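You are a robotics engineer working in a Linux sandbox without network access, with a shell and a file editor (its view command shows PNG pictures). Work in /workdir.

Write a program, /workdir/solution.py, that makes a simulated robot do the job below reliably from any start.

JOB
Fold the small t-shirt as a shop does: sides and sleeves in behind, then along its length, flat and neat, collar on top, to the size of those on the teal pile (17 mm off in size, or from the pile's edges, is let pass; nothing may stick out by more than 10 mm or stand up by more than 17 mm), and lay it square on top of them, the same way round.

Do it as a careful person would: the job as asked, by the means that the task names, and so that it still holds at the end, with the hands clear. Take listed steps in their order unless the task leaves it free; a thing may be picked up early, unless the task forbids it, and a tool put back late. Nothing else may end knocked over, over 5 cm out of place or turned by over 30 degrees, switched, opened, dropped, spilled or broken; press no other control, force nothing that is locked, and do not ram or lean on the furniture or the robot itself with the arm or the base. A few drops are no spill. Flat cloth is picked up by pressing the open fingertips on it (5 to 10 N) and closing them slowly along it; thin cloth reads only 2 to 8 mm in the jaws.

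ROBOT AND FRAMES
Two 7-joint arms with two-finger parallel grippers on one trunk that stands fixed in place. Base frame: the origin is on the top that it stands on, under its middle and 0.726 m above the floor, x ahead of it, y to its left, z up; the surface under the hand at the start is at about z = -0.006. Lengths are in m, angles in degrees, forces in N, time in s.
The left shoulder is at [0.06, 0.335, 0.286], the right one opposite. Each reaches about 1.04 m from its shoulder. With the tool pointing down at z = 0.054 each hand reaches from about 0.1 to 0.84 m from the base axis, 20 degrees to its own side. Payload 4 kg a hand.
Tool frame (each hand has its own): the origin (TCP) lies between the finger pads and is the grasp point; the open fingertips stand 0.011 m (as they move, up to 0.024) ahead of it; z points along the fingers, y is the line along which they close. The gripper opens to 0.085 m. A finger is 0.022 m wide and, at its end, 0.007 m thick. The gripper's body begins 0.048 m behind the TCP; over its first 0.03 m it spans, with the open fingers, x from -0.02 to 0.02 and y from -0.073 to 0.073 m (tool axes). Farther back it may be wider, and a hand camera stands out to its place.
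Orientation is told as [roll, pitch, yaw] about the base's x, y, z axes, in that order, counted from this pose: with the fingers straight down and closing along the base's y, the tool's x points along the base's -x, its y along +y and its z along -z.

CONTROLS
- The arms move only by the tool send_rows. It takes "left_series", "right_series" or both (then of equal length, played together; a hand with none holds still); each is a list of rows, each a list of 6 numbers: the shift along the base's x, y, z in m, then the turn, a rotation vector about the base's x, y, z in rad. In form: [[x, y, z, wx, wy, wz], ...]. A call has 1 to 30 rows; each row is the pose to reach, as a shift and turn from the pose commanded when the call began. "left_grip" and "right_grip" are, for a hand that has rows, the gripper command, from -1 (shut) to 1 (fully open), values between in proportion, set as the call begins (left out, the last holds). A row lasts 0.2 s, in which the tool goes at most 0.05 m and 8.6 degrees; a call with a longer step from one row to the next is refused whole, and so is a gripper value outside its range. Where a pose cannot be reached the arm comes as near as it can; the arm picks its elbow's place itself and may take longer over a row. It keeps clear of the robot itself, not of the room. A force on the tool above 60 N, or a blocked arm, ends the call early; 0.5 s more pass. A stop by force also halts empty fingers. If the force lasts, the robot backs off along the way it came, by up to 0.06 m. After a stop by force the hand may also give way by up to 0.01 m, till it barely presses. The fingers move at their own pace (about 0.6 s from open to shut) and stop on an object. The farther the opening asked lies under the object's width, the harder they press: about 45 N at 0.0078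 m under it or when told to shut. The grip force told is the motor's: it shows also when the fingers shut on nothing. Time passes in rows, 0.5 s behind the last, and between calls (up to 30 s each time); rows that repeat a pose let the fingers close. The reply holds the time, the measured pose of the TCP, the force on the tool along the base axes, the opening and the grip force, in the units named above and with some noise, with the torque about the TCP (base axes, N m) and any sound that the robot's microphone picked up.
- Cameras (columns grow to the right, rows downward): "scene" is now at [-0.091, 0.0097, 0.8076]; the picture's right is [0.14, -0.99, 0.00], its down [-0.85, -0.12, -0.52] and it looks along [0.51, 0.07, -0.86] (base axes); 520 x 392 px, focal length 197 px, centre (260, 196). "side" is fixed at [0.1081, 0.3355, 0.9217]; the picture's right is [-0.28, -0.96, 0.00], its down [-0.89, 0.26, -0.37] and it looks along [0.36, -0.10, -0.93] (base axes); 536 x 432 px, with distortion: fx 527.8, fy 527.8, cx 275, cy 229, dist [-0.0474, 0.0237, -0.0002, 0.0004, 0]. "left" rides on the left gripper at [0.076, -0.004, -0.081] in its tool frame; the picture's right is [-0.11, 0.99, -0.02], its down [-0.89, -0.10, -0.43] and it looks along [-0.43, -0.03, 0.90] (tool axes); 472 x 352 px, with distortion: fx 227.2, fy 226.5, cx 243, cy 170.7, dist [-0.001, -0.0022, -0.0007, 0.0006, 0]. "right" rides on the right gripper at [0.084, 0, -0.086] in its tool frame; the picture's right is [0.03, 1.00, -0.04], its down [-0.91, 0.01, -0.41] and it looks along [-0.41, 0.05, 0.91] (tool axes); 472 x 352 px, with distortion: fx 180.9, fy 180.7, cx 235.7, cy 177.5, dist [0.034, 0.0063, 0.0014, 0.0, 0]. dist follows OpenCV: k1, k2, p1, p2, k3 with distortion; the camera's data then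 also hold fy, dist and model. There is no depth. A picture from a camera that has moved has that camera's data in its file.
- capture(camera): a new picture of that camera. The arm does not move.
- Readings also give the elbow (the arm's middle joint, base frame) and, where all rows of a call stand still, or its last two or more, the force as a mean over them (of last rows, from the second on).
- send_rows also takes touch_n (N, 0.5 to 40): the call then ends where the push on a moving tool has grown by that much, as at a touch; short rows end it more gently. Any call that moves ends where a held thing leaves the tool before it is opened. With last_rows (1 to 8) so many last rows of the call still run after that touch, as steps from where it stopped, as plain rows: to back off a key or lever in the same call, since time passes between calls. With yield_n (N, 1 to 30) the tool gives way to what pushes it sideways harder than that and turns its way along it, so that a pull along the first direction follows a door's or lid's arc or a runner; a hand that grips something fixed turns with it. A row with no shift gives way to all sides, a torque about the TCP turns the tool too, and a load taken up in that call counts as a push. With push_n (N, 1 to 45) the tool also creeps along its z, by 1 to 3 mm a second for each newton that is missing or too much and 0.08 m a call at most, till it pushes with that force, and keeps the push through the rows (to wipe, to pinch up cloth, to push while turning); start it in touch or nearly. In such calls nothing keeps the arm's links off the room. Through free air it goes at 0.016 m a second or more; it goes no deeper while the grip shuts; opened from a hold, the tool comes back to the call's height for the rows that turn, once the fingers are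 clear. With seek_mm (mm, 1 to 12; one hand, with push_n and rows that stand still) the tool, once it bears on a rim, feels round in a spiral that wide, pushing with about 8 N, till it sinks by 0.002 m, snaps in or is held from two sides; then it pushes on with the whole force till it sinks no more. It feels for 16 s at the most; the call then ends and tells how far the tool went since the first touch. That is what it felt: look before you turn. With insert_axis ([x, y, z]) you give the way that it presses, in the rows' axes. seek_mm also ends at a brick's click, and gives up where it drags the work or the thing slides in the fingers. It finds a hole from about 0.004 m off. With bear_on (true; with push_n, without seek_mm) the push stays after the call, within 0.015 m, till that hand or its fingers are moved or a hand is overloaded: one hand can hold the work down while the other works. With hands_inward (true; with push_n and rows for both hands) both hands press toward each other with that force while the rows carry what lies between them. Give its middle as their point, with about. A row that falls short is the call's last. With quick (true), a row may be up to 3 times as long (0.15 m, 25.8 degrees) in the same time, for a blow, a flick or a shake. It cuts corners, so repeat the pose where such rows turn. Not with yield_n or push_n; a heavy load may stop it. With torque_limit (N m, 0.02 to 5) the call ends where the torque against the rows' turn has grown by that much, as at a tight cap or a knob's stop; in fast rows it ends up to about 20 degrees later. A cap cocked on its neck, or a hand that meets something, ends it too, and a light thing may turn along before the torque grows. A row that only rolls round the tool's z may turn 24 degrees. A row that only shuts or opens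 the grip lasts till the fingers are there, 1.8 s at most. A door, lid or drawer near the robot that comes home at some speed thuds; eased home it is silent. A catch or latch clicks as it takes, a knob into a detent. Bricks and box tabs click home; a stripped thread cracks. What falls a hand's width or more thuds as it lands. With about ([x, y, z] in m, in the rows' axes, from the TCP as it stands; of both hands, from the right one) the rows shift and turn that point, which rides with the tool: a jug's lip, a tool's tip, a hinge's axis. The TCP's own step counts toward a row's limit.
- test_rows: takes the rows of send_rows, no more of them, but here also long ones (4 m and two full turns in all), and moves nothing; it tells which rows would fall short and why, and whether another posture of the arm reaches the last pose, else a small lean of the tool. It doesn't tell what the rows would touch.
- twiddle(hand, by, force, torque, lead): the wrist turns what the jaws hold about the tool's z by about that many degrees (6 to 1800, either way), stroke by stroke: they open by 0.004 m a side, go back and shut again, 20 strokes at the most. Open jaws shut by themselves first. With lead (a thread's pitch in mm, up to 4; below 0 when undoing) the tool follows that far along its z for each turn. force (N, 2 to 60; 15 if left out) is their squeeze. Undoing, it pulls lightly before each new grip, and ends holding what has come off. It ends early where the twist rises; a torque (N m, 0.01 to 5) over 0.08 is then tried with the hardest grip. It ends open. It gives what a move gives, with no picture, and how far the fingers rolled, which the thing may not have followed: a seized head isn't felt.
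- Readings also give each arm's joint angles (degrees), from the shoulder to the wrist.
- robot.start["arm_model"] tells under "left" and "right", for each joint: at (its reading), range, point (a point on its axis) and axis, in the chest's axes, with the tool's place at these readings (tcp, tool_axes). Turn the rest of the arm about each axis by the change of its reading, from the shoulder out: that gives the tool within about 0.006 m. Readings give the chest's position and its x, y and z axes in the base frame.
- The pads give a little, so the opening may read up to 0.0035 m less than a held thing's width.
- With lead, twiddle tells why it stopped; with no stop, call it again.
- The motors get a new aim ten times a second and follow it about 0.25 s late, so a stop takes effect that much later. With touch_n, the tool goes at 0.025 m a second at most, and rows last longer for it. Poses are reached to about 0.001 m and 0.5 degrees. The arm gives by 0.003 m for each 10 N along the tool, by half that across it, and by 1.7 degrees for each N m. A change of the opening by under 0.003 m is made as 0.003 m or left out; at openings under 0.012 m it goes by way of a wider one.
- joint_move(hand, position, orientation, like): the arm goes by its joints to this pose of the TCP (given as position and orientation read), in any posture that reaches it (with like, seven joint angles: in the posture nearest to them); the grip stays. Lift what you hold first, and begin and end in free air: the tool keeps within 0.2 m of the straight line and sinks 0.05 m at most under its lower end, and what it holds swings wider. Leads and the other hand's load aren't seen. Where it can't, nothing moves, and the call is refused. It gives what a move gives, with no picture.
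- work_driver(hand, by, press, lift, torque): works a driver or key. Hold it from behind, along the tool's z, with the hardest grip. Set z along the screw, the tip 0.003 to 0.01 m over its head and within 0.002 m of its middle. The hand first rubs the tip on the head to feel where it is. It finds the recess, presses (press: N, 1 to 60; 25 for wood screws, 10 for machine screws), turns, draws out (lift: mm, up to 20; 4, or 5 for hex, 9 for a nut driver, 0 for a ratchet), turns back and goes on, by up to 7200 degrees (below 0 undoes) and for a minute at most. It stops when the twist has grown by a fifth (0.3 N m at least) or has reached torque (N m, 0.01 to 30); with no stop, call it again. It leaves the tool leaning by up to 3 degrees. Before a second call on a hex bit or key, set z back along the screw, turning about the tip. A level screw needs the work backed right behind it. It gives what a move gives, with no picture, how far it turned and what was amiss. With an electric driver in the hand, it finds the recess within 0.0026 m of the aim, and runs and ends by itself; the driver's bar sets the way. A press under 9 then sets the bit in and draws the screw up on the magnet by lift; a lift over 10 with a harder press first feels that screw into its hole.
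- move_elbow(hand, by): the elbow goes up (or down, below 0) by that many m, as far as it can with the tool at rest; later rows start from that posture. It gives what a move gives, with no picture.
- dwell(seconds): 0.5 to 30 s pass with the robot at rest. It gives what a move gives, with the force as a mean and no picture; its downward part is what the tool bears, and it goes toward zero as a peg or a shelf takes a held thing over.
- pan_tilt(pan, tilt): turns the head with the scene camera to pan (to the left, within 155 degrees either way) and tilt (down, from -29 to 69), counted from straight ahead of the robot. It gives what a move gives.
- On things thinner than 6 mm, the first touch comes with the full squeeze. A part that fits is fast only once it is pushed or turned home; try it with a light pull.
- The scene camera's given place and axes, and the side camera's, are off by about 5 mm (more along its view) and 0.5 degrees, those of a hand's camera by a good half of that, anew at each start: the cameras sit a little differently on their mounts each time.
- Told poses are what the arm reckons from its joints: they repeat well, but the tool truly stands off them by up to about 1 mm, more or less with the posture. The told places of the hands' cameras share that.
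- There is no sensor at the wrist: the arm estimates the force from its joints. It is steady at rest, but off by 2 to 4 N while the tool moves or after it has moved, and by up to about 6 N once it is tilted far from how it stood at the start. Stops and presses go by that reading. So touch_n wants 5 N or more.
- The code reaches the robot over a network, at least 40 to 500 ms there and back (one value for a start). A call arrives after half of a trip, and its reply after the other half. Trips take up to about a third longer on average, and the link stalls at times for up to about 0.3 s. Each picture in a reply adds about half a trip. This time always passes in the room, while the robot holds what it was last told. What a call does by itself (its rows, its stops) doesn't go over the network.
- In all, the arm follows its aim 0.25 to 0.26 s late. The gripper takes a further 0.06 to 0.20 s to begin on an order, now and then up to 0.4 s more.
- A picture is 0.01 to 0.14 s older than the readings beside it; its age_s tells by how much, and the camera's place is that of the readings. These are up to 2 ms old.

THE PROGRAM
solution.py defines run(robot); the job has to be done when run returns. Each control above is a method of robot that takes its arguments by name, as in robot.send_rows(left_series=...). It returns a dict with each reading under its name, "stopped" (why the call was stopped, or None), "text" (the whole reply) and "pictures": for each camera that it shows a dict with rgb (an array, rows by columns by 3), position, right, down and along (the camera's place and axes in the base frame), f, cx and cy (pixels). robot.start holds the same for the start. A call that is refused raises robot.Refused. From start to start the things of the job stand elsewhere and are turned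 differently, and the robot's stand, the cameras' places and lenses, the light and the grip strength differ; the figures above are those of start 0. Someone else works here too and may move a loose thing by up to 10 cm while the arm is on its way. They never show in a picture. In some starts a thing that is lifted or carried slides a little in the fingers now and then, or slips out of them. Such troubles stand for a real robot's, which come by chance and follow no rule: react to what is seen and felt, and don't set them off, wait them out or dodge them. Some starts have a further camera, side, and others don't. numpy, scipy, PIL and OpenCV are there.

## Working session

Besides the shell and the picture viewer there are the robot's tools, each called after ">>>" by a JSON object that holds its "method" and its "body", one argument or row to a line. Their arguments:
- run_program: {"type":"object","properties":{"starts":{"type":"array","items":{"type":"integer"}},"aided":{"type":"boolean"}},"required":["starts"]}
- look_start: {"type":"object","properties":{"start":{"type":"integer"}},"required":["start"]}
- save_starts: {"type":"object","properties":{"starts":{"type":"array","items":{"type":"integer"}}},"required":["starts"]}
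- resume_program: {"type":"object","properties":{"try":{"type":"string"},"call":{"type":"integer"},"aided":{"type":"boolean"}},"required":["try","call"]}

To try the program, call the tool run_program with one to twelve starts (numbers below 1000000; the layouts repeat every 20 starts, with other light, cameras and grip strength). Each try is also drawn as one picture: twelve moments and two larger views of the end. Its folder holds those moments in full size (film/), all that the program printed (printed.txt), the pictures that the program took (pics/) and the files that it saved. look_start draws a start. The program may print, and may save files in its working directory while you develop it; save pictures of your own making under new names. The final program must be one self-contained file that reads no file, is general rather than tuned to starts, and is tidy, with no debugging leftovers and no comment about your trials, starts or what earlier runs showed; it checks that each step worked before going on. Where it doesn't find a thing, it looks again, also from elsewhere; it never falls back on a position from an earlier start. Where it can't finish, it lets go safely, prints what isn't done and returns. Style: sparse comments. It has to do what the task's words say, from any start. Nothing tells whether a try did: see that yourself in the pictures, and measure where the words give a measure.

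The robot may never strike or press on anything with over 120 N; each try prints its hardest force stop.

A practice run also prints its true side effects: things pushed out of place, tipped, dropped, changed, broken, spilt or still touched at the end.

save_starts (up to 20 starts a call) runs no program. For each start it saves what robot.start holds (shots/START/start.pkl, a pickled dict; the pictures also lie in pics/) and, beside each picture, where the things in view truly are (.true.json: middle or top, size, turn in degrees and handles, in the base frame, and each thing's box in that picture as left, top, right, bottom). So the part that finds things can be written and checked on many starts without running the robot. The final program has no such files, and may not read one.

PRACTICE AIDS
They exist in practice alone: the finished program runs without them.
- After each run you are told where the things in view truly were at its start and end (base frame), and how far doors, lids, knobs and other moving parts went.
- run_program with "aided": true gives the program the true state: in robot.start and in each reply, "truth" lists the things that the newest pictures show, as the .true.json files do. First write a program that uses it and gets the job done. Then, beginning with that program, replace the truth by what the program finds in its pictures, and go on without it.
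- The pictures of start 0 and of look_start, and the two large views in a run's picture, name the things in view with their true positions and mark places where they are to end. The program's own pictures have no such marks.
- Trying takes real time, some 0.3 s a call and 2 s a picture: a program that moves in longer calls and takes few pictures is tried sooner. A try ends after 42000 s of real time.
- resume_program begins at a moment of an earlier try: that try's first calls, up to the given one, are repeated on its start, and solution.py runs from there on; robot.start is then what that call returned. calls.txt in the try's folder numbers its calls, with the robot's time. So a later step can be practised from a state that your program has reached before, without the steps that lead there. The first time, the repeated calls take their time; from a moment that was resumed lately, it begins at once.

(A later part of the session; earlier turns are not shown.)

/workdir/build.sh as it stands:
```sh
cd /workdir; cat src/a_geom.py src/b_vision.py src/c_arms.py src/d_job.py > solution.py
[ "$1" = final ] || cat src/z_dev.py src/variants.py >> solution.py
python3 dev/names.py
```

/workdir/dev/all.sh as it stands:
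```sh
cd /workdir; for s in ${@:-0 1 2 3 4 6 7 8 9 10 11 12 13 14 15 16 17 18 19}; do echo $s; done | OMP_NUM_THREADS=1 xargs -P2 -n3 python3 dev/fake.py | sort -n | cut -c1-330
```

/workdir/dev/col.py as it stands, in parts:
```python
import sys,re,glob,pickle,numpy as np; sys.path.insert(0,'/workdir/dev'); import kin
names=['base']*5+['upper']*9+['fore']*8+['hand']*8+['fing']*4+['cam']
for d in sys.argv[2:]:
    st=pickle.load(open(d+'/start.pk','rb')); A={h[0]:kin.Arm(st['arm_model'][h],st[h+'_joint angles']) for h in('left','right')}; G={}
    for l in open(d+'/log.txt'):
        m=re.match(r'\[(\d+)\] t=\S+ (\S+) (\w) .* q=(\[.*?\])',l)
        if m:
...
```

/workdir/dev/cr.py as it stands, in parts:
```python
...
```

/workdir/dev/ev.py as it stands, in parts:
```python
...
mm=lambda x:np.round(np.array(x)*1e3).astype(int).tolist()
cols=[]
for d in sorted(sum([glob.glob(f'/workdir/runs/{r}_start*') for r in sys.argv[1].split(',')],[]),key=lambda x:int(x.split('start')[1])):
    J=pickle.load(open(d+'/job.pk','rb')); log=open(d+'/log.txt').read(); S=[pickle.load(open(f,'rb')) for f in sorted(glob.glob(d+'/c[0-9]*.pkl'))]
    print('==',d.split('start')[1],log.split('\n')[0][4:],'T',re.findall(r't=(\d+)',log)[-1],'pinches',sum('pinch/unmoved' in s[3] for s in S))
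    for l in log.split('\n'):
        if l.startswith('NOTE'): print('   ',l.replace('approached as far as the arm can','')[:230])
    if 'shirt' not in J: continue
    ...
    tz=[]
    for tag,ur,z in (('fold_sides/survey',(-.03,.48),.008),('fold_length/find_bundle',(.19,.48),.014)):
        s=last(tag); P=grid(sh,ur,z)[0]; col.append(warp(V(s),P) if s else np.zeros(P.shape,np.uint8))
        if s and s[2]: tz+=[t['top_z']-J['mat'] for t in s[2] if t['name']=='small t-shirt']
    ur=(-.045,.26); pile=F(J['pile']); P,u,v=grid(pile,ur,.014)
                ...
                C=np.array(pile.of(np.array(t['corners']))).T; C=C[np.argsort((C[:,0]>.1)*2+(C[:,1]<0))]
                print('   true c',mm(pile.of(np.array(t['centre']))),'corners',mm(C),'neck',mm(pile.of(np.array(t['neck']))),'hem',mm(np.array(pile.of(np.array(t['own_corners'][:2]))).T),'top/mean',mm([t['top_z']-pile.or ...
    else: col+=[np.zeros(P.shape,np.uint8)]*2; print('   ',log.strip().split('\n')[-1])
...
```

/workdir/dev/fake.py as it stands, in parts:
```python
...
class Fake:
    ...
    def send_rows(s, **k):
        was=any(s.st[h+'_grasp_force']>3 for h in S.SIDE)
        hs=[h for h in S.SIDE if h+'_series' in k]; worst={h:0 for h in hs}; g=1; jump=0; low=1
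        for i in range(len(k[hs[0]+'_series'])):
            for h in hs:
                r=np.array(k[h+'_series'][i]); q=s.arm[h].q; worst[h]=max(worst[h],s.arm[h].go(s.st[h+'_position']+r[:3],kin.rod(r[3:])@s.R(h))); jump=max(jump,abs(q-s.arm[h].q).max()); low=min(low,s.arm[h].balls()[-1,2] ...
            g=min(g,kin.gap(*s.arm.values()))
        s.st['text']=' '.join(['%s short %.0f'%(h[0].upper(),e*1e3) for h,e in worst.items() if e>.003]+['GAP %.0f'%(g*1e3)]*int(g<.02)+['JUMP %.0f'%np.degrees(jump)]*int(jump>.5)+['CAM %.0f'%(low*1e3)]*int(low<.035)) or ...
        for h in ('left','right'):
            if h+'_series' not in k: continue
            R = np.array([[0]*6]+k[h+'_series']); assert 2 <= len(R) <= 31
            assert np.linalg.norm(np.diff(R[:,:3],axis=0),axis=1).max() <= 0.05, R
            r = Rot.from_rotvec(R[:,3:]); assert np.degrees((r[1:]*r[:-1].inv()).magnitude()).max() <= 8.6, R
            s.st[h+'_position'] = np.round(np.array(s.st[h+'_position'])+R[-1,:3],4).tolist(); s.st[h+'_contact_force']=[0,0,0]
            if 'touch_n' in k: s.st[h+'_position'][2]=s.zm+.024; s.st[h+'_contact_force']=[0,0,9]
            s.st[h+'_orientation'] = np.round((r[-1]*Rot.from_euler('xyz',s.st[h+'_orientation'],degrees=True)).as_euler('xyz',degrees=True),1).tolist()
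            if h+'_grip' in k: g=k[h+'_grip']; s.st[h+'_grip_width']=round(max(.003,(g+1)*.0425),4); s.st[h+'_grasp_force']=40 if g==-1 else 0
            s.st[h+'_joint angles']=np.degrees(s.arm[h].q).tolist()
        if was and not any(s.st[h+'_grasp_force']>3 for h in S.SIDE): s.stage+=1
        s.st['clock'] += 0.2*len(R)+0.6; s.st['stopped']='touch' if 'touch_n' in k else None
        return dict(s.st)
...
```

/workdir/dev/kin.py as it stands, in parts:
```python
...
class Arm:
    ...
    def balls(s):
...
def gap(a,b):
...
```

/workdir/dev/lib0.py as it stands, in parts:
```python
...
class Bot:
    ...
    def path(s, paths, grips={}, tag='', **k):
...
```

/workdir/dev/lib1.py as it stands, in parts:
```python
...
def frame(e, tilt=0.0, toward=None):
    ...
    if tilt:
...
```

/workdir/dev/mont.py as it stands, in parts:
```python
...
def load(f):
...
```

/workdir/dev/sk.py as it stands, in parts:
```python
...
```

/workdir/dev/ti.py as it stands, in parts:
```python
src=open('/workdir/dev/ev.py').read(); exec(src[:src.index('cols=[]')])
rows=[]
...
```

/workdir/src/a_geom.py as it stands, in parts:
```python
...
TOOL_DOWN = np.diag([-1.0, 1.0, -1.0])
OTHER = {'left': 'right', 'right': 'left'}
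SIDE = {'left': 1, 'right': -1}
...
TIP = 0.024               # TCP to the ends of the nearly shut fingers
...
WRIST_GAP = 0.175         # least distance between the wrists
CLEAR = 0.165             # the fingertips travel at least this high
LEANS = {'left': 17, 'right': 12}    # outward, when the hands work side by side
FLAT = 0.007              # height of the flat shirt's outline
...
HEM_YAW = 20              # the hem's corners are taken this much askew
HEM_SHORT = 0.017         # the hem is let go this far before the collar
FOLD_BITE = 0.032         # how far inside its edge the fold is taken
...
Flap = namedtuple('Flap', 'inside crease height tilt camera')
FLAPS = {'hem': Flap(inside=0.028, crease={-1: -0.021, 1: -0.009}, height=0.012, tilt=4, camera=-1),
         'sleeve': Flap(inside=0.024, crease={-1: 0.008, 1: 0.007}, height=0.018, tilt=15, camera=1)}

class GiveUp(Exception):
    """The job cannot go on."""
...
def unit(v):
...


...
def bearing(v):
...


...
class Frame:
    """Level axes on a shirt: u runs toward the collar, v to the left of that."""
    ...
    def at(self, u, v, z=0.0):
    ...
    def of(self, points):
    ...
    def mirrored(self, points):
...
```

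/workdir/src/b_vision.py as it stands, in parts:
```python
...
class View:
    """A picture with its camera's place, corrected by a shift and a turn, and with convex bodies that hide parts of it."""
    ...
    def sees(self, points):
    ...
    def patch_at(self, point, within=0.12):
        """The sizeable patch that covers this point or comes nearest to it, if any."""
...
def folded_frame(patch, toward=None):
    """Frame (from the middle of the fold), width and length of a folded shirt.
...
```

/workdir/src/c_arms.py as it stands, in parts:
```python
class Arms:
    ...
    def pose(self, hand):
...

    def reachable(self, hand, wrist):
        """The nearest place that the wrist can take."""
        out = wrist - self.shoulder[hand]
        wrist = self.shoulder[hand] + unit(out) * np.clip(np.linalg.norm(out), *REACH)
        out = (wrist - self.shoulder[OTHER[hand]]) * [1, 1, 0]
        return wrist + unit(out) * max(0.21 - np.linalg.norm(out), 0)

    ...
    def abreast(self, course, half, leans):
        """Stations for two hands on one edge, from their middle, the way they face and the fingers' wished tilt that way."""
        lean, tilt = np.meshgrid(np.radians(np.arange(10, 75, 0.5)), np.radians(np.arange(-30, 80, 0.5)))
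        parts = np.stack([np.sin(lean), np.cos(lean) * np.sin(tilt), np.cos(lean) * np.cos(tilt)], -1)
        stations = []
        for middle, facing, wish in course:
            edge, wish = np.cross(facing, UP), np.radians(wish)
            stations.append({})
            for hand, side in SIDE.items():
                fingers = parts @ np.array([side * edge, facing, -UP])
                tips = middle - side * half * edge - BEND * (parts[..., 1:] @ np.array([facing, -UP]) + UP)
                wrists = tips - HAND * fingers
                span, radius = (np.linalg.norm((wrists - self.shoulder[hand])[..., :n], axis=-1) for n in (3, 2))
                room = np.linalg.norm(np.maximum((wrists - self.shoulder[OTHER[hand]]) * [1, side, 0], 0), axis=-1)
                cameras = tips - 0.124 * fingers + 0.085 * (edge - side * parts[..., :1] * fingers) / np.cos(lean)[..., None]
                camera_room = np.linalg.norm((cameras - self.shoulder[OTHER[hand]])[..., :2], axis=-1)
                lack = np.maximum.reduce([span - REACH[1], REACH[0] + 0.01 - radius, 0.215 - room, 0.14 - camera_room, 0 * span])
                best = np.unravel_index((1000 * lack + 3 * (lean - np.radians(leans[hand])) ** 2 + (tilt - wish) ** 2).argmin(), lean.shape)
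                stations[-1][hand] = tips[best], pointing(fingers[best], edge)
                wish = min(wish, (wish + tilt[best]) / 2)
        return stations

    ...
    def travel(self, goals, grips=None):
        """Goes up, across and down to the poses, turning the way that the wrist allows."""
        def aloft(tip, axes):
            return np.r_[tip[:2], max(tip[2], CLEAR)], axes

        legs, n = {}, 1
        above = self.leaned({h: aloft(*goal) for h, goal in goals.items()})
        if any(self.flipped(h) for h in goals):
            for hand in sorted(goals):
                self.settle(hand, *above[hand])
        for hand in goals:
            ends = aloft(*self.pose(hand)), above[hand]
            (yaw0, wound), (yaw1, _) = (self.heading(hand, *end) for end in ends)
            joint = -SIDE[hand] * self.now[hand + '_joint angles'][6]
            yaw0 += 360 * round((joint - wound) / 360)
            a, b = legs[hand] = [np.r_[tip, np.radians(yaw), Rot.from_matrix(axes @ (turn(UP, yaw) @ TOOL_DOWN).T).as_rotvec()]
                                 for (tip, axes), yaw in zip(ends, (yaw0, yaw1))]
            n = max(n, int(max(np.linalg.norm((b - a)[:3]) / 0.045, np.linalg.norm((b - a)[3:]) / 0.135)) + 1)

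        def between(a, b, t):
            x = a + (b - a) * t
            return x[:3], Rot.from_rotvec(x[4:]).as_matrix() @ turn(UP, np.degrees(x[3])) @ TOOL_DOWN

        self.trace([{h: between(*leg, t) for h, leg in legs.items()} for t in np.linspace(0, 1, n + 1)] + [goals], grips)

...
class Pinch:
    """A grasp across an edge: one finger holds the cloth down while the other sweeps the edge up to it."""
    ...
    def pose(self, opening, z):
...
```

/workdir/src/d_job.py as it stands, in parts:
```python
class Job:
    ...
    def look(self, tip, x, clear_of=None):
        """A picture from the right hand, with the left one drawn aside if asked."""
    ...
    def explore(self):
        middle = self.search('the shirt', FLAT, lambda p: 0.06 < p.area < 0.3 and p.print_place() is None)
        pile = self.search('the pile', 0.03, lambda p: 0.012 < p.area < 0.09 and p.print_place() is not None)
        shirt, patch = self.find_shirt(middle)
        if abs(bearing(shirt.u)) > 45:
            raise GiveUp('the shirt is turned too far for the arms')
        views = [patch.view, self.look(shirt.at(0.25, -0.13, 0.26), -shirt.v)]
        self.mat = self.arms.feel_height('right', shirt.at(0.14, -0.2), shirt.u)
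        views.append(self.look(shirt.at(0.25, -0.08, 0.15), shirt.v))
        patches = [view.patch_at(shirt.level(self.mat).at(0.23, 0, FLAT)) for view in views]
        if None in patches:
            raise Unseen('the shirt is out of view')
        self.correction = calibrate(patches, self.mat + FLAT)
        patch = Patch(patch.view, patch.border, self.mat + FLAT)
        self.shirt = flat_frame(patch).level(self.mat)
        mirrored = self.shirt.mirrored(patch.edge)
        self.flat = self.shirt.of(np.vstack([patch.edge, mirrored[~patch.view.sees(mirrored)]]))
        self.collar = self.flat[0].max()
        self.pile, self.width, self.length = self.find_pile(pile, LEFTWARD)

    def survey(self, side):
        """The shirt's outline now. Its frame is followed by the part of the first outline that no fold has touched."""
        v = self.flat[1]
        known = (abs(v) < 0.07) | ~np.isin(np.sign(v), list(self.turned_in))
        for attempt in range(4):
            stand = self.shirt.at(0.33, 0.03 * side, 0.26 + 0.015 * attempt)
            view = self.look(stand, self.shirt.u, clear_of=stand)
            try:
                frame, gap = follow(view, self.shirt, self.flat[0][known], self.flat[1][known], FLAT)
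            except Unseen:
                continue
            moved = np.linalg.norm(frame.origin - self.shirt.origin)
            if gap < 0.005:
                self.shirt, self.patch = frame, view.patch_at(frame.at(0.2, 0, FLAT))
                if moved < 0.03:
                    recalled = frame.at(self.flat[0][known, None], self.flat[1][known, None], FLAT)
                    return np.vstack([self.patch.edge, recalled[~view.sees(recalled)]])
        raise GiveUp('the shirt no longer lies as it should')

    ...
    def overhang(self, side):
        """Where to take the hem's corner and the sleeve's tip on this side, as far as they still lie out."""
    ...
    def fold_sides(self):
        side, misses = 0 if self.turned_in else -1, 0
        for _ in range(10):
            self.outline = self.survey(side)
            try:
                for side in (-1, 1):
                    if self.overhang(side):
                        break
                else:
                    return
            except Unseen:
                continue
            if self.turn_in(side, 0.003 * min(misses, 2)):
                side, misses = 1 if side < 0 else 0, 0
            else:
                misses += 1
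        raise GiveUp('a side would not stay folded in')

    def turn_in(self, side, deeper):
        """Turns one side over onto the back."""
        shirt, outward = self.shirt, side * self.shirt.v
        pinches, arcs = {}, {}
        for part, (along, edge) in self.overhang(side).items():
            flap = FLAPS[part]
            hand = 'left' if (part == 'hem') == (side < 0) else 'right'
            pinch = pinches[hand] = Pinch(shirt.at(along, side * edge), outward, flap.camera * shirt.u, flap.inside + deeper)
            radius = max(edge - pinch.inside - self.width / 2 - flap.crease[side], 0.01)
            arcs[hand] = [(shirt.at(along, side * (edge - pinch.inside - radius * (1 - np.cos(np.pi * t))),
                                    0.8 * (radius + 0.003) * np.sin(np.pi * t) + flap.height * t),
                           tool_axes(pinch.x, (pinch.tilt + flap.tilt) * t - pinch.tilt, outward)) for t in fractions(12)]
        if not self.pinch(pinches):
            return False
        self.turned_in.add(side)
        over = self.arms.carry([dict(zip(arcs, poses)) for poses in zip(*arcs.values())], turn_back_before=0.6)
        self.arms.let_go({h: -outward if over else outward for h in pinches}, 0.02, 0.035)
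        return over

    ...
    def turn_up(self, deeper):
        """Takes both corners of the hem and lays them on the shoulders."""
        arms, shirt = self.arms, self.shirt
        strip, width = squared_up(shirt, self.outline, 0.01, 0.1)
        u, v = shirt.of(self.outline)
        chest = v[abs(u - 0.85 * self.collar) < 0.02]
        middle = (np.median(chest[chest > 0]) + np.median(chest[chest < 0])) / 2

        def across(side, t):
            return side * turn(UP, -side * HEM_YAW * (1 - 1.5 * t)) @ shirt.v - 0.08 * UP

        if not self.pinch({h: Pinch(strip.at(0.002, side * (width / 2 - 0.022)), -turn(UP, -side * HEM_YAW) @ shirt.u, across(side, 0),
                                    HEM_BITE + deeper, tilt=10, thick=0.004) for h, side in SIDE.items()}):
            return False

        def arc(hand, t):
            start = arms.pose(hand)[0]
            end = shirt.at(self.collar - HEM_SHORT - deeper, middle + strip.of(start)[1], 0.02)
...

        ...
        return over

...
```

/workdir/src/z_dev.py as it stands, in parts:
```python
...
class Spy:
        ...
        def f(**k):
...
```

```bash
cd /workdir && python3 - <<'E'
p='src/c_arms.py'; s=open(p).read()
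s=s.replace('''"""Goes up, across and down to the poses, turning the way that the wrist allows."""
        def aloft(tip, axes):
            return np.r_[tip[:2], max(tip[2], CLEAR)], axes
''','''"""Goes to the poses, turning the way that the wrist allows. On its own side, a hand comes and goes from above."""
        def aloft(hand, tip, axes):
            return np.r_[tip[:2], max(tip[2], CLEAR * SIDE[hand] * np.sign(tip[1]))], axes
''').replace("aloft(*goal)","aloft(h, *goal)").replace("aloft(*self.pose(hand))","aloft(hand, *self.pose(hand))")
open(p,'w').write(s)
p='src/a_geom.py'; s=open(p).read()
s=s.replace("# the fingertips travel at least this high","# fingertips this high pass over the things beside the mat")
open(p,'w').write(s)
p='src/d_job.py'; s=open(p).read()
s=s.replace("""        mirrored = self.shirt.mirrored(patch.edge)
        self.flat = self.shirt.of(np.vstack([patch.edge, mirrored[~patch.view.sees(mirrored)]]))
""","""        self.flat = self.shirt.of(patch.edge)
""")
s=s.replace("def survey(self, side):","def survey(self):").replace("self.shirt.at(0.33, 0.03 * side, 0.26","self.shirt.at(0.33, 0, 0.26")
s=s.replace("""                if moved < 0.03:
                    recalled = frame.at(self.flat[0][known, None], self.flat[1][known, None], FLAT)
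                    return np.vstack([self.patch.edge, recalled[~view.sees(recalled)]])
""","""                hem = moved < 0.03 and self.look(frame.at(0.15, 0, 0.26), frame.u).patch_at(frame.at(0.1, 0, FLAT))
                if hem:
                    return np.vstack([p.edge[end * (frame.of(p.edge)[0] - 0.2) > 0] for p, end in ((self.patch, 1), (hem, -1))])
""")
old=s[s.index("        side, misses = 0 if"):s.index("        raise GiveUp('a side would not")]
new='''        misses = 0
        for _ in range(10):
            self.outline = self.survey()
            with suppress(Unseen):
                sides = [side for side in (-1, 1) if self.overhang(side)]
                if not sides:
                    return
                misses = 0 if self.turn_in(sides[0], 0.003 * min(misses, 2)) else misses + 1
'''
s=s.replace(old,new)
open(p,'w').write(s)
p='dev/kin.py'; s=open(p).read()
s+='''
names=['base']*5+['upper']*9+['fore']*8+['hand']*8+['fing']*4+['cam']
def gap2(a,b):
    A,B=a.balls(),b.balls(); D=np.linalg.norm(A[:,None,:3]-B[None,:,:3],axis=2)-A[:,None,3]-B[None,:,3]; i,j=np.unravel_index(D.argmin(),D.shape); return D[i,j],names[i]+'-'+names[j]
'''
open(p,'w').write(s)
p='dev/fake.py'; s=open(p).read()
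s=s.replace("g=min(g,kin.gap(*s.arm.values()))","g=min(g,kin.gap2(*s.arm.values()))").replace("g=1; jump","g=(1,''); jump").replace("['GAP %.0f'%(g*1e3)]*int(g<.02)","['%s %.0f'%(g[1],g[0]*1e3)]*int(g[0]<.01)").replace("int(jump>.5)","int(jump>.8)")
open(p,'w').write(s)
E
sh build.sh; sh dev/all.sh $(seq 100 139)
```

```text
undefined set() unused {'sys', '__getattr__'}
100 231 5 [-3, -1] [-8, -1] 25 []
101 237 5 [-1, 1] [-8, 0] 25 []
102 229 5 [-1, 0] [-8, 2] 25 ["36 fold_sides/turn_in/pinch ['base-cam 9']", "38 fold_sides/turn_in/pinch ['base-cam 6']", "39 fold_sides/turn_in/pinch ['base-cam 9']"]
103 230 5 [-1, -1] [-6, -4] 25 []
104 232 5 [-1, 0] [-7, 1] 25 []
105 242 5 [-1, 0] [-1, -8] 25 ["84 stack/carry_over/carry ['fore-upper -24']", "86 stack/carry_over/carry ['fore-upper -24']", "88 stack/carry_over/let_go/stroke ['fore-upper 5']", "89 tidy ['fore-upper 5']"]
106 240 5 [-1, 0] [-7, 0] 25 []
107 234 5 [0, -1] [-6, -4] 25 []
108 230 5 [-1, 0] [-7, 2] 25 []
109 230 5 [-1, 0] [-7, 3] 25 ["22 fold_sides/turn_in/pinch ['fore-upper 8']"]
110 229 5 [-2, -1] [-6, 3] 25 ["22 fold_sides/turn_in/pinch ['fore-upper -2']", "24 fold_sides/turn_in/pinch ['fore-upper 7']", "30 fold_sides/turn_in/let_go/stroke ['fore-upper 1']", "31 fold_sides/survey/look ['fore-upper 8']"]
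111 224 5 [-1, -1] [-8, -1] 25 []
112 229 5 [-1, 0] [-7, 1] 25 []
113 239 5 [-1, 1] [-7, 2] 25 []
114 235 5 [-2, 0] [-8, -1] 27 []
115 243 5 [-1, -1] [-3, -8] 25 []
116 229 5 [-2, 0] [-4, 7] 25 []
117 237 5 [-1, 0] [-3, 6] 25 []
118 235 5 [-1, 0] [-7, 0] 25 ["88 tidy/inspect/look_down/look ['JUMP 52']"]
119 237 5 [-1, 0] [-7, -3] 25 []
120 231 5 [-1, -1] [-7, -3] 25 []
121 238 5 [-1, 1] [-7, 1] 25 []
122 234 5 [-1, -1] [-6, 4] 27 ["40 fold_sides/turn_in/pinch ['base-cam 9']", "42 fold_sides/turn_in/pinch ['base-cam 6']", "43 fold_sides/turn_in/pinch ['base-cam 9']"]
123 229 5 [0, 0] [-7, -4] 25 []
124 231 5 [-1, 0] [-7, 0] 25 []
125 243 5 [-2, 0] [0, -9] 25 ["84 stack/carry_over/carry ['fore-upper -25']", "86 stack/carry_over/carry ['fore-upper -25']", "88 stack/carry_over/let_go/stroke ['fore-upper 10']", "89 tidy ['fore-upper 10']"]
126 238 5 [-1, 0] [-7, 1] 25 []
127 234 5 [-2, -1] [-7, -3] 25 []
128 230 5 [-2, -1] [-8, 2] 25 []
129 236 5 [-2, -1] [-7, 3] 27 ["26 fold_sides/turn_in/pinch ['fore-upper 9']"]
130 231 5 [-1, 0] [-7, 3] 25 ["22 fold_sides/turn_in/pinch ['fore-upper 2']", "24 fold_sides/turn_in/pinch ['fore-upper 9']", "30 fold_sides/turn_in/let_go/stroke ['fore-upper 3']"]
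131 225 5 [-1, 0] [-7, 0] 25 []
132 230 5 [-2, 0] [-7, 2] 25 []
133 230 5 [-1, 0] [-7, 1] 25 []
134 230 5 [-2, -1] [-7, -2] 27 []
135 244 5 [-1, -1] [-3, -7] 25 []
136 230 5 [-1, -1] [-3, 6] 25 []
137 237 5 [-1, 2] [-3, 7] 25 []
138 236 5 [-2, 0] [-8, 0] 25 ["88 tidy/inspect/look_down/look ['JUMP 51']"]
139 237 5 [-1, 0] [-8, -2] 25 []
```

```bash
cd /workdir && cat > dev/gap.py <<'E'
import sys,re,glob,pickle,numpy as np; sys.path.insert(0,'/workdir/dev'); import kin
for d in sys.argv[1:]:
    st=pickle.load(open(d+'/start.pk','rb')); A={h[0]:kin.Arm(st['arm_model'][h],st[h+'_joint angles']) for h in('left','right')}; G={}
    for l in open(d+'/log.txt'):
        m=re.match(r'\[(\d+)\] t=\S+ (\S+) (\w) .* q=(\[.*?\])',l)
        if m: A[m.group(3)].q=np.radians(eval(m.group(4))); g=kin.gap2(A['l'],A['r']); G[m.group(1)]=(round(g[0]*1e3),g[1],m.group(1),'/'.join(m.group(2).split('/')[1:3]))
    print(d[5:],sorted(G.values())[:2])
E
python3 dev/gap.py runs/020_* runs/014_start10 runs/015_start2 runs/019_start25 runs/016_start5; sed -i "s/if l.startswith('NOTE'):/if l.startswith('NOTE') and not re.search(r\"\\\\['stops so far[^']*'\\\\]\",l):/" dev/ev.py; python3 dev/ev.py 020 | cut -c1-230; python3 dev/sk.py 020 | cut -c1-110; python3 dev/cr.py 020
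```

```text
020_start22 [(2, 'base-cam', '32', 'turn_in/pinch'), (7, 'base-cam', '30', 'turn_in/pinch')]
020_start33 [(35, 'cam-base', '80', 'carry_over/let_go'), (48, 'cam-hand', '73', 'carry_over/pinch')]
020_start36 [(17, 'fore-upper', '19', 'turn_in/pinch'), (23, 'cam-hand', '72', 'carry_over/pinch')]
020_start38 [(37, 'hand-hand', '51', 'turn_up/pinch'), (39, 'cam-hand', '71', 'carry_over/pinch')]
020_start41 [(36, 'cam-base', '77', 'carry_over/let_go'), (43, 'hand-hand', '44', 'turn_up/pinch')]
020_start45 [(26, 'cam-hand', '68', 'carry_over/pinch'), (29, 'cam-hand', '74', 'carry_over/carry')]
020_start48 [(26, 'cam-hand', '72', 'carry_over/carry'), (29, 'cam-hand', '70', 'carry_over/pinch')]
020_start59 [(41, 'fore-upper', '18', 'turn_in/pinch'), (51, 'fore-upper', '20', 'turn_in/pinch')]
014_start10 [(-9, 'fore-upper', '27', 'let_go/trace'), (5, 'fore-upper', '19', 'pinch/travel')]
015_start2 [(3, 'base-cam', '30', 'turn_in/pinch'), (3, 'base-cam', '32', 'turn_in/pinch')]
019_start25 [(36, 'cam-hand', '67', 'carry_over/pinch'), (37, 'cam-hand', '70', 'carry_over/pinch')]
016_start5 [(21, 'cam-hand', '70', 'carry_over/pinch'), (24, 'cam-hand', '67', 'carry_over/pinch')]
== 22 {} T 212 pinches 5
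   pile [179, 218, 28] bundle [181, 232] tops [25, 39] over f/c/l/r [1, 15, 8, 7] duck [90, 2] H50/98 [27, 33]
   true c [102, 1] corners [[10, 86], [6, -80], [198, 102], [207, -93]] neck [218, -4] hem [[207, 47], [205, -33]] top/mean [32, 15] pile c [[107, 0]]
== 33 {} T 213 pinches 5
   pile [179, 218, 29] bundle [176, 217] tops [34, 34] over f/c/l/r [7, 7, -4, 10] duck [84, 4] H50/98 [27, 31]
   true c [98, 0] corners [[8, 87], [2, -80], [210, 73], [193, -94]] neck [208, -6] hem [[205, 18], [206, -49]] top/mean [31, 14] pile c [[106, 0]]
== 36 {} T 209 pinches 5
    NOTE 45 fold_length/turn_up/pinch ['stopped in row 1 (left hand): the held thing left the tool; the commanded pose is now the measured one']
   pile [180, 218, 28] bundle [177, 233] tops [26, 35] over f/c/l/r [1, 10, 8, 2] duck [79, 12] H50/98 [27, 32]
   true c [101, 2] corners [[5, 85], [1, -72], [200, 98], [198, -95]] neck [207, 16] hem [[220, 28], [210, -39]] top/mean [31, 14] pile c [[104, -1]]
== 38 {} T 194 pinches 5
   pile [179, 218, 31] bundle [181, 222] tops [29, 38] over f/c/l/r [8, 7, 9, -3] duck [83, 6] H50/98 [28, 37]
   true c [96, 1] corners [[-2, 74], [3, -83], [197, 93], [208, -77]] neck [206, 14] hem [[195, 21], [200, -18]] top/mean [29, 12] pile c [[107, 0]]
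== 41 {} T 238 pinches 5
    NOTE 44 fold_length/turn_up/pinch ['stops so far: 1, the hardest at 60 N', 'stopped in row 1 (right hand): the force on the tool passed its limit at 60 N (the readings are from after the stop); the commanded pose is now the me
   pile [179, 218, 28] bundle [179, 236] tops [27, 39] over f/c/l/r [5, 11, 9, -1] duck [89, 6] H50/98 [24, 31]
   true c [99, 3] corners [[4, 84], [-4, -75], [198, 104], [202, -87]] neck [214, 3] hem [[211, 75], [193, -18]] top/mean [30, 12] pile c [[105, 1]]
== 45 {} T 231 pinches 5
   pile [180, 219, 25] bundle [174, 218] tops [27, 38] over f/c/l/r [11, 0, 16, -2] duck [84, 19] H50/98 [25, 32]
   true c [98, 9] corners [[0, 79], [-1, -64], [195, 110], [199, -79]] neck [208, 21] hem [[205, 59], [199, -31]] top/mean [32, 13] pile c [[110, 1]]
== 48 {} T 197 pinches 5
   pile [179, 218, 31] bundle [175, 220] tops [28, 35] over f/c/l/r [4, 8, 2, 3] duck [89, 7] H50/98 [27, 34]
   true c [100, 0] corners [[9, 86], [4, -81], [213, 78], [206, -84]] neck [211, 7] hem [[200, 12], [186, -26]] top/mean [31, 13] pile c [[108, 1]]
== 59 {} T 70 pinches 1
    <run_path>.GiveUp: a side would not stay folded in
020_start22 73 c [-1, 1, -77] neck [14, -4, -191] hem [[-16, 36, -194], [-15, -31, -187]] top 25
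020_start22 75 c [3, 1, -77] neck [27, -2, -189] hem [[-5, 39, -197], [-10, -31, -189]] top 22
020_start33 75 c [-2, 0, -76] neck [12, -3, -187] hem [[-8, 18, -190], [-11, -37, -192]] top 24
020_start33 77 c [3, -1, -76] neck [19, -4, -185] hem [[2, 19, -192], [-3, -39, -193]] top 23
020_start36 75 c [-2, 2, -79] neck [8, 11, -186] hem [[-13, 22, -199], [-8, -30, -194]] top 22
020_start36 77 c [9, 1, -77] neck [32, 15, -178] hem [[16, 19, -202], [6, -40, -193]] top 24
020_start38 78 c [0, -1, -75] neck [10, 10, -186] hem [[-6, 14, -185], [-1, -21, -187]] top 26
020_start38 80 c [2, -1, -75] neck [11, 8, -185] hem [[-3, 15, -186], [-4, -25, -188]] top 25
020_start41 72 c [-3, -1, -77] neck [15, -11, -191] hem [[-2, 54, -195], [-13, -20, -179]] top 26
020_start41 74 c [1, -1, -78] neck [23, -12, -189] hem [[6, 53, -199], [-8, -22, -180]] top 24
020_start45 73 c [1, 0, -78] neck [16, 4, -188] hem [[1, 31, -198], [-1, -40, -185]] top 26
020_start45 75 c [-3, 3, -82] neck [7, 6, -192] hem [[-11, 47, -200], [-10, -43, -188]] top 22
020_start48 73 c [2, 1, -77] neck [16, 9, -189] hem [[-3, 11, -183], [0, -13, -186]] top 25
020_start48 75 c [6, 0, -76] neck [22, 10, -186] hem [[3, 6, -184], [5, -18, -187]] top 21
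020_start22 yaw 8 myv -2 R [85, 83, 85] L [85, 87, 84] hemR,hemL,slL,slR [[-2, -15], [3, 18], [338, -52], [335, 39]]
020_start33 yaw 2 myv -2 R [79, 82, 84] L [85, 92, 87] hemR,hemL,slL,slR [[2, -10], [4, 14], [346, -52], [336, 41]]
020_start36 yaw 8 myv -3 R [87, 85, 83] L [85, 91, 91] hemR,hemL,slL,slR [[1, -18], [3, 15], [344, -53], [330, 54]]
020_start38 yaw -1 myv 1 R [82, 82, 81] L [93, 95, 92] hemR,hemL,slL,slR [[3, -3], [2, 22], [342, -46], [329, 61]]
020_start41 yaw 0 myv -1 R [84, 82, 82] L [88, 92, 89] hemR,hemL,slL,slR [[0, -16], [5, 19], [342, -54], [329, 42]]
020_start45 yaw 3 myv -1 R [82, 82, 82] L [92, 94, 90] hemR,hemL,slL,slR [[0, -13], [4, 22], [338, -52], [332, 58]]
020_start48 yaw 5 myv -3 R [83, 83, 84] L [78, 89, 88] hemR,hemL,slL,slR [[1, -11], [8, 7], [346, -49], [333, 48]]
020_start59 yaw 2 myv -33 R [113, 115, 116] L [144, 166, 193] hemR,hemL,slL,slR [[2, -64], [0, 167], [345, 253], [339, 0]]
```

View /workdir/a.png

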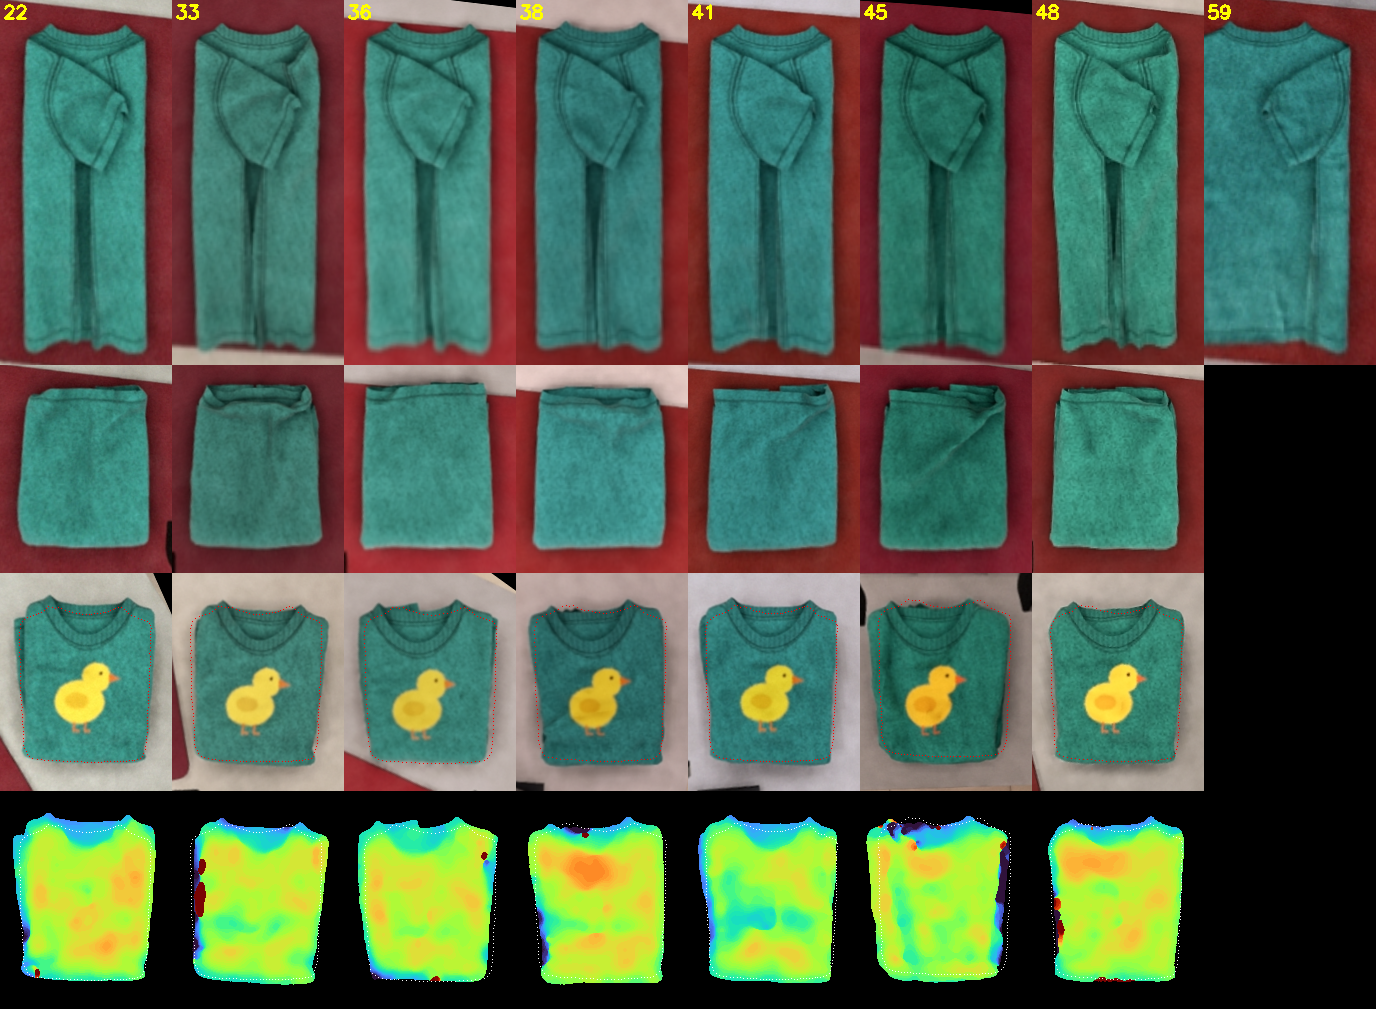

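```bash
cd /workdir && cat > dev/hm.py <<'E'
src=open('/workdir/dev/ev.py').read(); exec(src[:src.index('cols=[]')])
for d in sorted(sum([glob.glob(f'/workdir/runs/{r}_start*') for r in sys.argv[1].split(',')],[])):
    S=[pickle.load(open(f,'rb')) for f in sorted(glob.glob(d+'/c[0-9]*.pkl'))]; out=[]
    for s in S:
        t=[t for t in s[2] or [] if t['name']=='small t-shirt']
        if t and 'find_bundle' in s[3]:
            t=t[0]; c=np.array(t['centre']); p=View(s[0],s[1]).patch_at(c); f,w,l=folded_frame(p,unit(np.array(t['neck'])-c))
            g=lambda p:mm(f.of(np.array(p)))
            out.append('w%d neck%s hem%s%s'%(w*1e3,g(t['neck']),g(t['own_corners'][0]),g(t['own_corners'][1])))
    print(d[14:17]+d[23:],' | '.join(out))
E
python3 dev/hm.py 019,020; python3 dev/ti.py 020_start45 020_start41 020_start22 | cut -c1-150
```

```text
01921 w177 neck[208, -4] hem[230, -17][229, 18] | w178 neck[195, -3] hem[215, -21][216, 20]
01925 w183 neck[208, -7] hem[232, -23][229, 19] | w181 neck[190, -6] hem[212, -27][211, 19]
01927 w180 neck[209, 0] hem[230, -15][225, 17] | w179 neck[193, 0] hem[212, -16][207, 17]
01928 w172 neck[207, 0] hem[230, -12][225, 13] | w169 neck[200, -2] hem[216, -15][207, 12]
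01932 w177 neck[211, -1] hem[231, -17][226, 15] | w179 neck[194, -3] hem[211, -22][208, 17]
01939 w175 neck[211, 1] hem[229, -13][228, 19] | w170 neck[190, -4] hem[203, -23][203, 8]
01984 w178 neck[210, -5] hem[226, -9][224, 23] | w175 neck[188, -8] hem[203, -15][200, 11]
02022 w178 neck[207, 0] hem[229, -13][223, 20] | w178 neck[199, 0] hem[214, -20][211, 23]
02033 w177 neck[209, -3] hem[231, -10][230, 16] | w173 neck[188, -7] hem[208, -17][209, 12]
02036 w179 neck[210, -8] hem[235, -18][230, 16] | w174 neck[195, -11] hem[218, -23][213, 15]
02038 w180 neck[212, -4] hem[224, -7][228, 20] | w179 neck[199, -5] hem[210, -7][212, 21]
02041 w178 neck[209, -1] hem[232, -16][226, 19] | w177 neck[197, -2] hem[217, -21][209, 20]
02045 w174 neck[212, -6] hem[235, -19][230, 21] | w172 neck[195, -8] hem[214, -24][207, 21]
02048 w174 neck[213, -5] hem[228, -12][226, 11] | w173 neck[194, -10] hem[209, -15][207, 6]
02059 
020_start45 [-8, 223, -87, 116] [[200, -77], [201, 106], [3, 76], [9, -69], [203, 61], [199, -32]]
020_start45 [-5, 223, -87, 112] [[199, -79], [196, 110], [0, 79], [0, -64], [204, 59], [199, -32]]
020_start45 [-7, 224, -88, 110] [[199, -79], [195, 110], [0, 79], [-1, -64], [205, 59], [199, -31]]
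020_start41 [-8, 226, -90, 108] [[8, 82], [-1, -76], [203, -89], [199, 105], [211, 73], [194, -18]]
020_start41 [-8, 225, -88, 110] [[5, 84], [-4, -75], [202, -88], [198, 107], [210, 76], [193, -18]]
020_start41 [-8, 225, -87, 104] [[4, 84], [-4, -75], [202, -87], [198, 104], [211, 75], [193, -18]]
020_start22 [-4, 229, -98, 100] [[14, 86], [10, -79], [207, -95], [199, 100], [207, 46], [205, -34]]
020_start22 [-5, 228, -97, 101] [[10, 86], [6, -80], [207, -93], [198, 102], [207, 47], [205, -33]]
```

View /workdir/b.png

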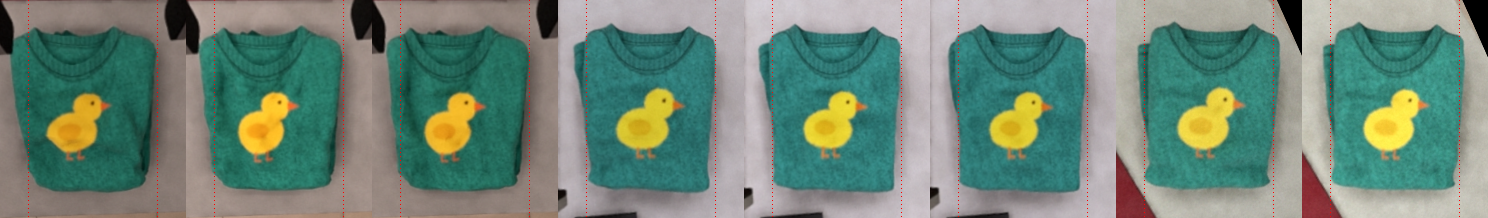

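```bash
cd /workdir && cat > dev/ly.py <<'E'
src=open('/workdir/dev/ev.py').read(); exec(src[:src.index('cols=[]')])
for d in sorted(sum([glob.glob(f'/workdir/runs/{r}*') for r in sys.argv[1].split(',')],[])):
    J=pickle.load(open(d+'/job.pk','rb')); 
    if 'bundle' not in J: continue
    pile=Frame(*J['pile'][1:]); b=Frame(*J['bundle'][0][1:]); R={}
    for l in open(d+'/log.txt'):
        m=re.match(r'\[(\d+)\] t=\S+ (\S+) (\w) p=(\[.*?\]) o=(\[.*?\]) F=(\[.*?\]) w=(\S+) g=(\S+)',l)
        if m and 'carry_over' in m.group(2) and float(m.group(7))<.0135 and float(m.group(8))>2:
            A=Rot.from_euler('xyz',eval(m.group(5)),degrees=True).as_matrix()@TOOL_DOWN; R.setdefault(m.group(3),[]).append((np.array(eval(m.group(4)))+TIP*A[:,2],A,float(m.group(7))))
    if not R: continue
    def show(f,r): z=r[1][:,2]; return '%s l%d t%d w%.1f'%(mm(f.of(r[0])),np.degrees(np.arcsin(z@f.v)),np.degrees(np.arctan2(z@f.u,-z[2])),r[2]*1e3)
    S=[pickle.load(open(f,'rb')) for f in sorted(glob.glob(d+'/c[0-9]*.pkl'))]; t=[t for t in S[-1][2] or [] if t['name']=='small t-shirt']
    C=np.array(pile.of(np.array(t[0]['corners']))).T if t else np.zeros((4,2)); C=C[np.argsort((C[:,0]>.1)*2+(C[:,1]<0))]
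    print(d[14:17]+d[23:],round(bearing(pile.u)),'L',show(b,R['l'][0]),'>',show(pile,R['l'][-1]),'R',show(b,R['r'][0]),'>',show(pile,R['r'][-1]),mm(C[:,1]))
E
python3 dev/ly.py 015,016,019,020
```

```text
0150 15 L [28, -60] l20 t10 w6.0 > [23, 61] l-25 t8 w5.6 R [29, 61] l-11 t9 w8.9 > [22, -60] l16 t25 w8.4 [77, -72, 105, -91]
01511 0 L [27, -64] l16 t10 w7.7 > [20, 65] l-18 t26 w6.8 R [29, 64] l-12 t10 w7.1 > [20, -64] l18 t11 w6.8 [81, -85, 80, -86]
01514 11 L [28, -60] l16 t9 w6.0 > [24, 59] l-17 t30 w5.6 R [30, 58] l-12 t10 w6.8 > [25, -58] l12 t29 w6.4 [79, -73, 97, -83]
01515 62 L [29, -63] l23 t10 w7.6 > [25, 63] l-30 t-7 w6.9 R [27, 63] l-11 t9 w6.9 > [24, -63] l12 t30 w6.4 [79, -77, 110, -60]
01516 -62 L [30, -67] l16 t10 w7.5 > [21, 65] l-16 t30 w6.4 R [28, 66] l-12 t9 w8.8 > [21, -67] l10 t8 w6.0 [89, -74, 87, -92]
0152 -29 L [29, -64] l16 t10 w7.7 > [17, 63] l-16 t29 w7.3 R [27, 63] l-11 t9 w7.9 > [17, -64] l12 t-2 w7.7 [77, -82, 95, -81]
01617 -59 L [30, -65] l16 t10 w6.4 > [23, 65] l-17 t29 w5.2 R [29, 65] l-12 t9 w8.0 > [30, -65] l9 t-7 w7.2 [86, -82, 98, -81]
01623 30 L [29, -70] l23 t10 w7.2 > [28, 70] l-26 t5 w6.5 R [29, 68] l-12 t10 w7.6 > [24, -69] l12 t29 w7.2 [92, -84, 93, -88]
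01635 61 L [30, -64] l23 t10 w8.4 > [30, 64] l-30 t-6 w7.1 R [29, 65] l-11 t10 w8.4 > [24, -64] l11 t29 w8.4 [77, -71, 91, -90]
0165 86 L [28, -60] l16 t9 w6.0 > [34, 59] l-11 t-30 w5.2 R [30, 58] l-12 t9 w7.2 > [23, -59] l11 t30 w6.8 [86, -77, 111, -86]
0166 -3 L [30, -63] l21 t10 w8.0 > [30, 63] l-23 t-4 w7.1 R [30, 64] l-12 t10 w6.7 > [25, -63] l12 t29 w6.3 [83, -78, 91, -77]
01921 -4 L [30, -65] l23 t11 w8.0 > [26, 65] l-39 t18 w7.2 R [28, 65] l-11 t10 w8.8 > [27, -66] l24 t19 w8.0 [74, 81, -73, -75]
01925 86 L [30, -66] l16 t10 w6.5 > [35, 66] l-9 t-29 w6.0 R [31, 65] l-11 t10 w7.6 > [29, -66] l11 t0 w6.7 [95, -82, 99, -87]
01927 27 L [28, -65] l22 t10 w7.7 > [31, 65] l-21 t-4 w6.7 R [28, 66] l-12 t9 w8.3 > [28, -66] l11 t12 w8.0 [90, -86, 72, -95]
01928 -15 L [28, -61] l16 t10 w7.2 > [25, 61] l-17 t30 w6.0 R [28, 60] l-12 t9 w6.7 > [26, -60] l13 t18 w6.5 [82, -79, 88, -92]
01932 -11 L [28, -65] l16 t10 w8.1 > [24, 64] l-17 t30 w7.0 R [28, 65] l-12 t9 w7.8 > [24, -65] l13 t23 w7.8 [84, -85, 96, -91]
01939 20 L [29, -61] l16 t9 w6.8 > [31, 60] l-13 t-16 w4.7 R [30, 60] l-12 t10 w6.5 > [28, -61] l11 t6 w5.9 [81, -76, 89, -89]
01984 -7 L [30, -64] l19 t10 w9.4 > [26, 63] l-22 t21 w8.2 R [29, 63] l-12 t9 w7.0 > [27, -63] l16 t12 w6.6 [80, -78, 94, -85]
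02022 -29 L [29, -66] l17 t10 w7.2 > [24, 66] l-16 t29 w6.7 R [29, 65] l-11 t9 w8.7 > [29, -65] l11 t0 w8.1 [86, -80, 102, -93]
02033 -11 L [29, -64] l23 t10 w8.1 > [26, 64] l-27 t18 w7.5 R [29, 64] l-12 t10 w6.8 > [28, -63] l20 t0 w6.4 [87, -80, 73, -94]
02036 -62 L [29, -63] l17 t10 w7.1 > [24, 64] l-16 t30 w6.4 R [28, 63] l-11 t9 w8.0 > [26, -63] l10 t8 w7.1 [85, -72, 98, -95]
02038 3 L [30, -66] l18 t10 w6.2 > [31, 64] l-19 t-13 w6.2 R [29, 63] l-12 t10 w7.4 > [27, -65] l12 t7 w7.0 [74, -83, 93, -77]
02041 -5 L [29, -64] l23 t10 w6.8 > [29, 63] l-30 t3 w6.1 R [29, 63] l-12 t10 w7.9 > [29, -64] l19 t2 w7.6 [84, -75, 104, -87]
02045 85 L [29, -62] l16 t10 w8.1 > [34, 62] l-10 t-30 w6.4 R [30, 62] l-12 t9 w7.3 > [29, -61] l11 t0 w6.4 [79, -64, 110, -79]
02048 -15 L [30, -62] l16 t10 w8.0 > [23, 61] l-16 t30 w6.8 R [30, 61] l-12 t10 w8.0 > [26, -61] l14 t17 w7.7 [86, -81, 78, -84]
```

```bash
cd /workdir && python3 - <<'E'
p='src/a_geom.py'; s=open(p).read()
s=s.replace("crease={-1: -0.021, 1: -0.009}","crease={-1: -0.026, 1: -0.017}").replace("crease={-1: 0.008, 1: 0.007}","crease={-1: 0.012, 1: 0.008}").replace("HEM_SHORT = 0.017","HEM_SHORT = 0.020")
open(p,'w').write(s)
p='src/d_job.py'; s=open(p).read()
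s=s.replace("""            pinch = pinches[hand] = Pinch(shirt.at(along""","""            while self.arms.room(hand, shirt.at(along + 0.085 * flap.camera, side * edge)) < 0.085:
                along += 0.005
            pinch = pinches[hand] = Pinch(shirt.at(along""").replace("Pinch(strip.at(0.002, side","Pinch(strip.at(0, side")
open(p,'w').write(s)
p='src/c_arms.py'; s=open(p).read()
s=s.replace('''    def reachable(self''','''    def room(self, hand, points):
        """The distance from the other arm's column."""
        return np.linalg.norm((points - self.shoulder[OTHER[hand]])[..., :2], axis=-1)

    def reachable(self''').replace("""                camera_room = np.linalg.norm((cameras - self.shoulder[OTHER[hand]])[..., :2], axis=-1)
""","").replace("0.14 - camera_room","0.14 - self.room(hand, cameras)")
open(p,'w').write(s)
E
sh build.sh; sh dev/all.sh 102 122 106
```

```text
undefined set() unused {'sys', '__getattr__'}
102 229 5 [-1, 0] [-8, 2] 25 []
106 240 5 [-1, 0] [-7, 0] 25 []
122 234 5 [-1, -1] [-6, 4] 27 []
```

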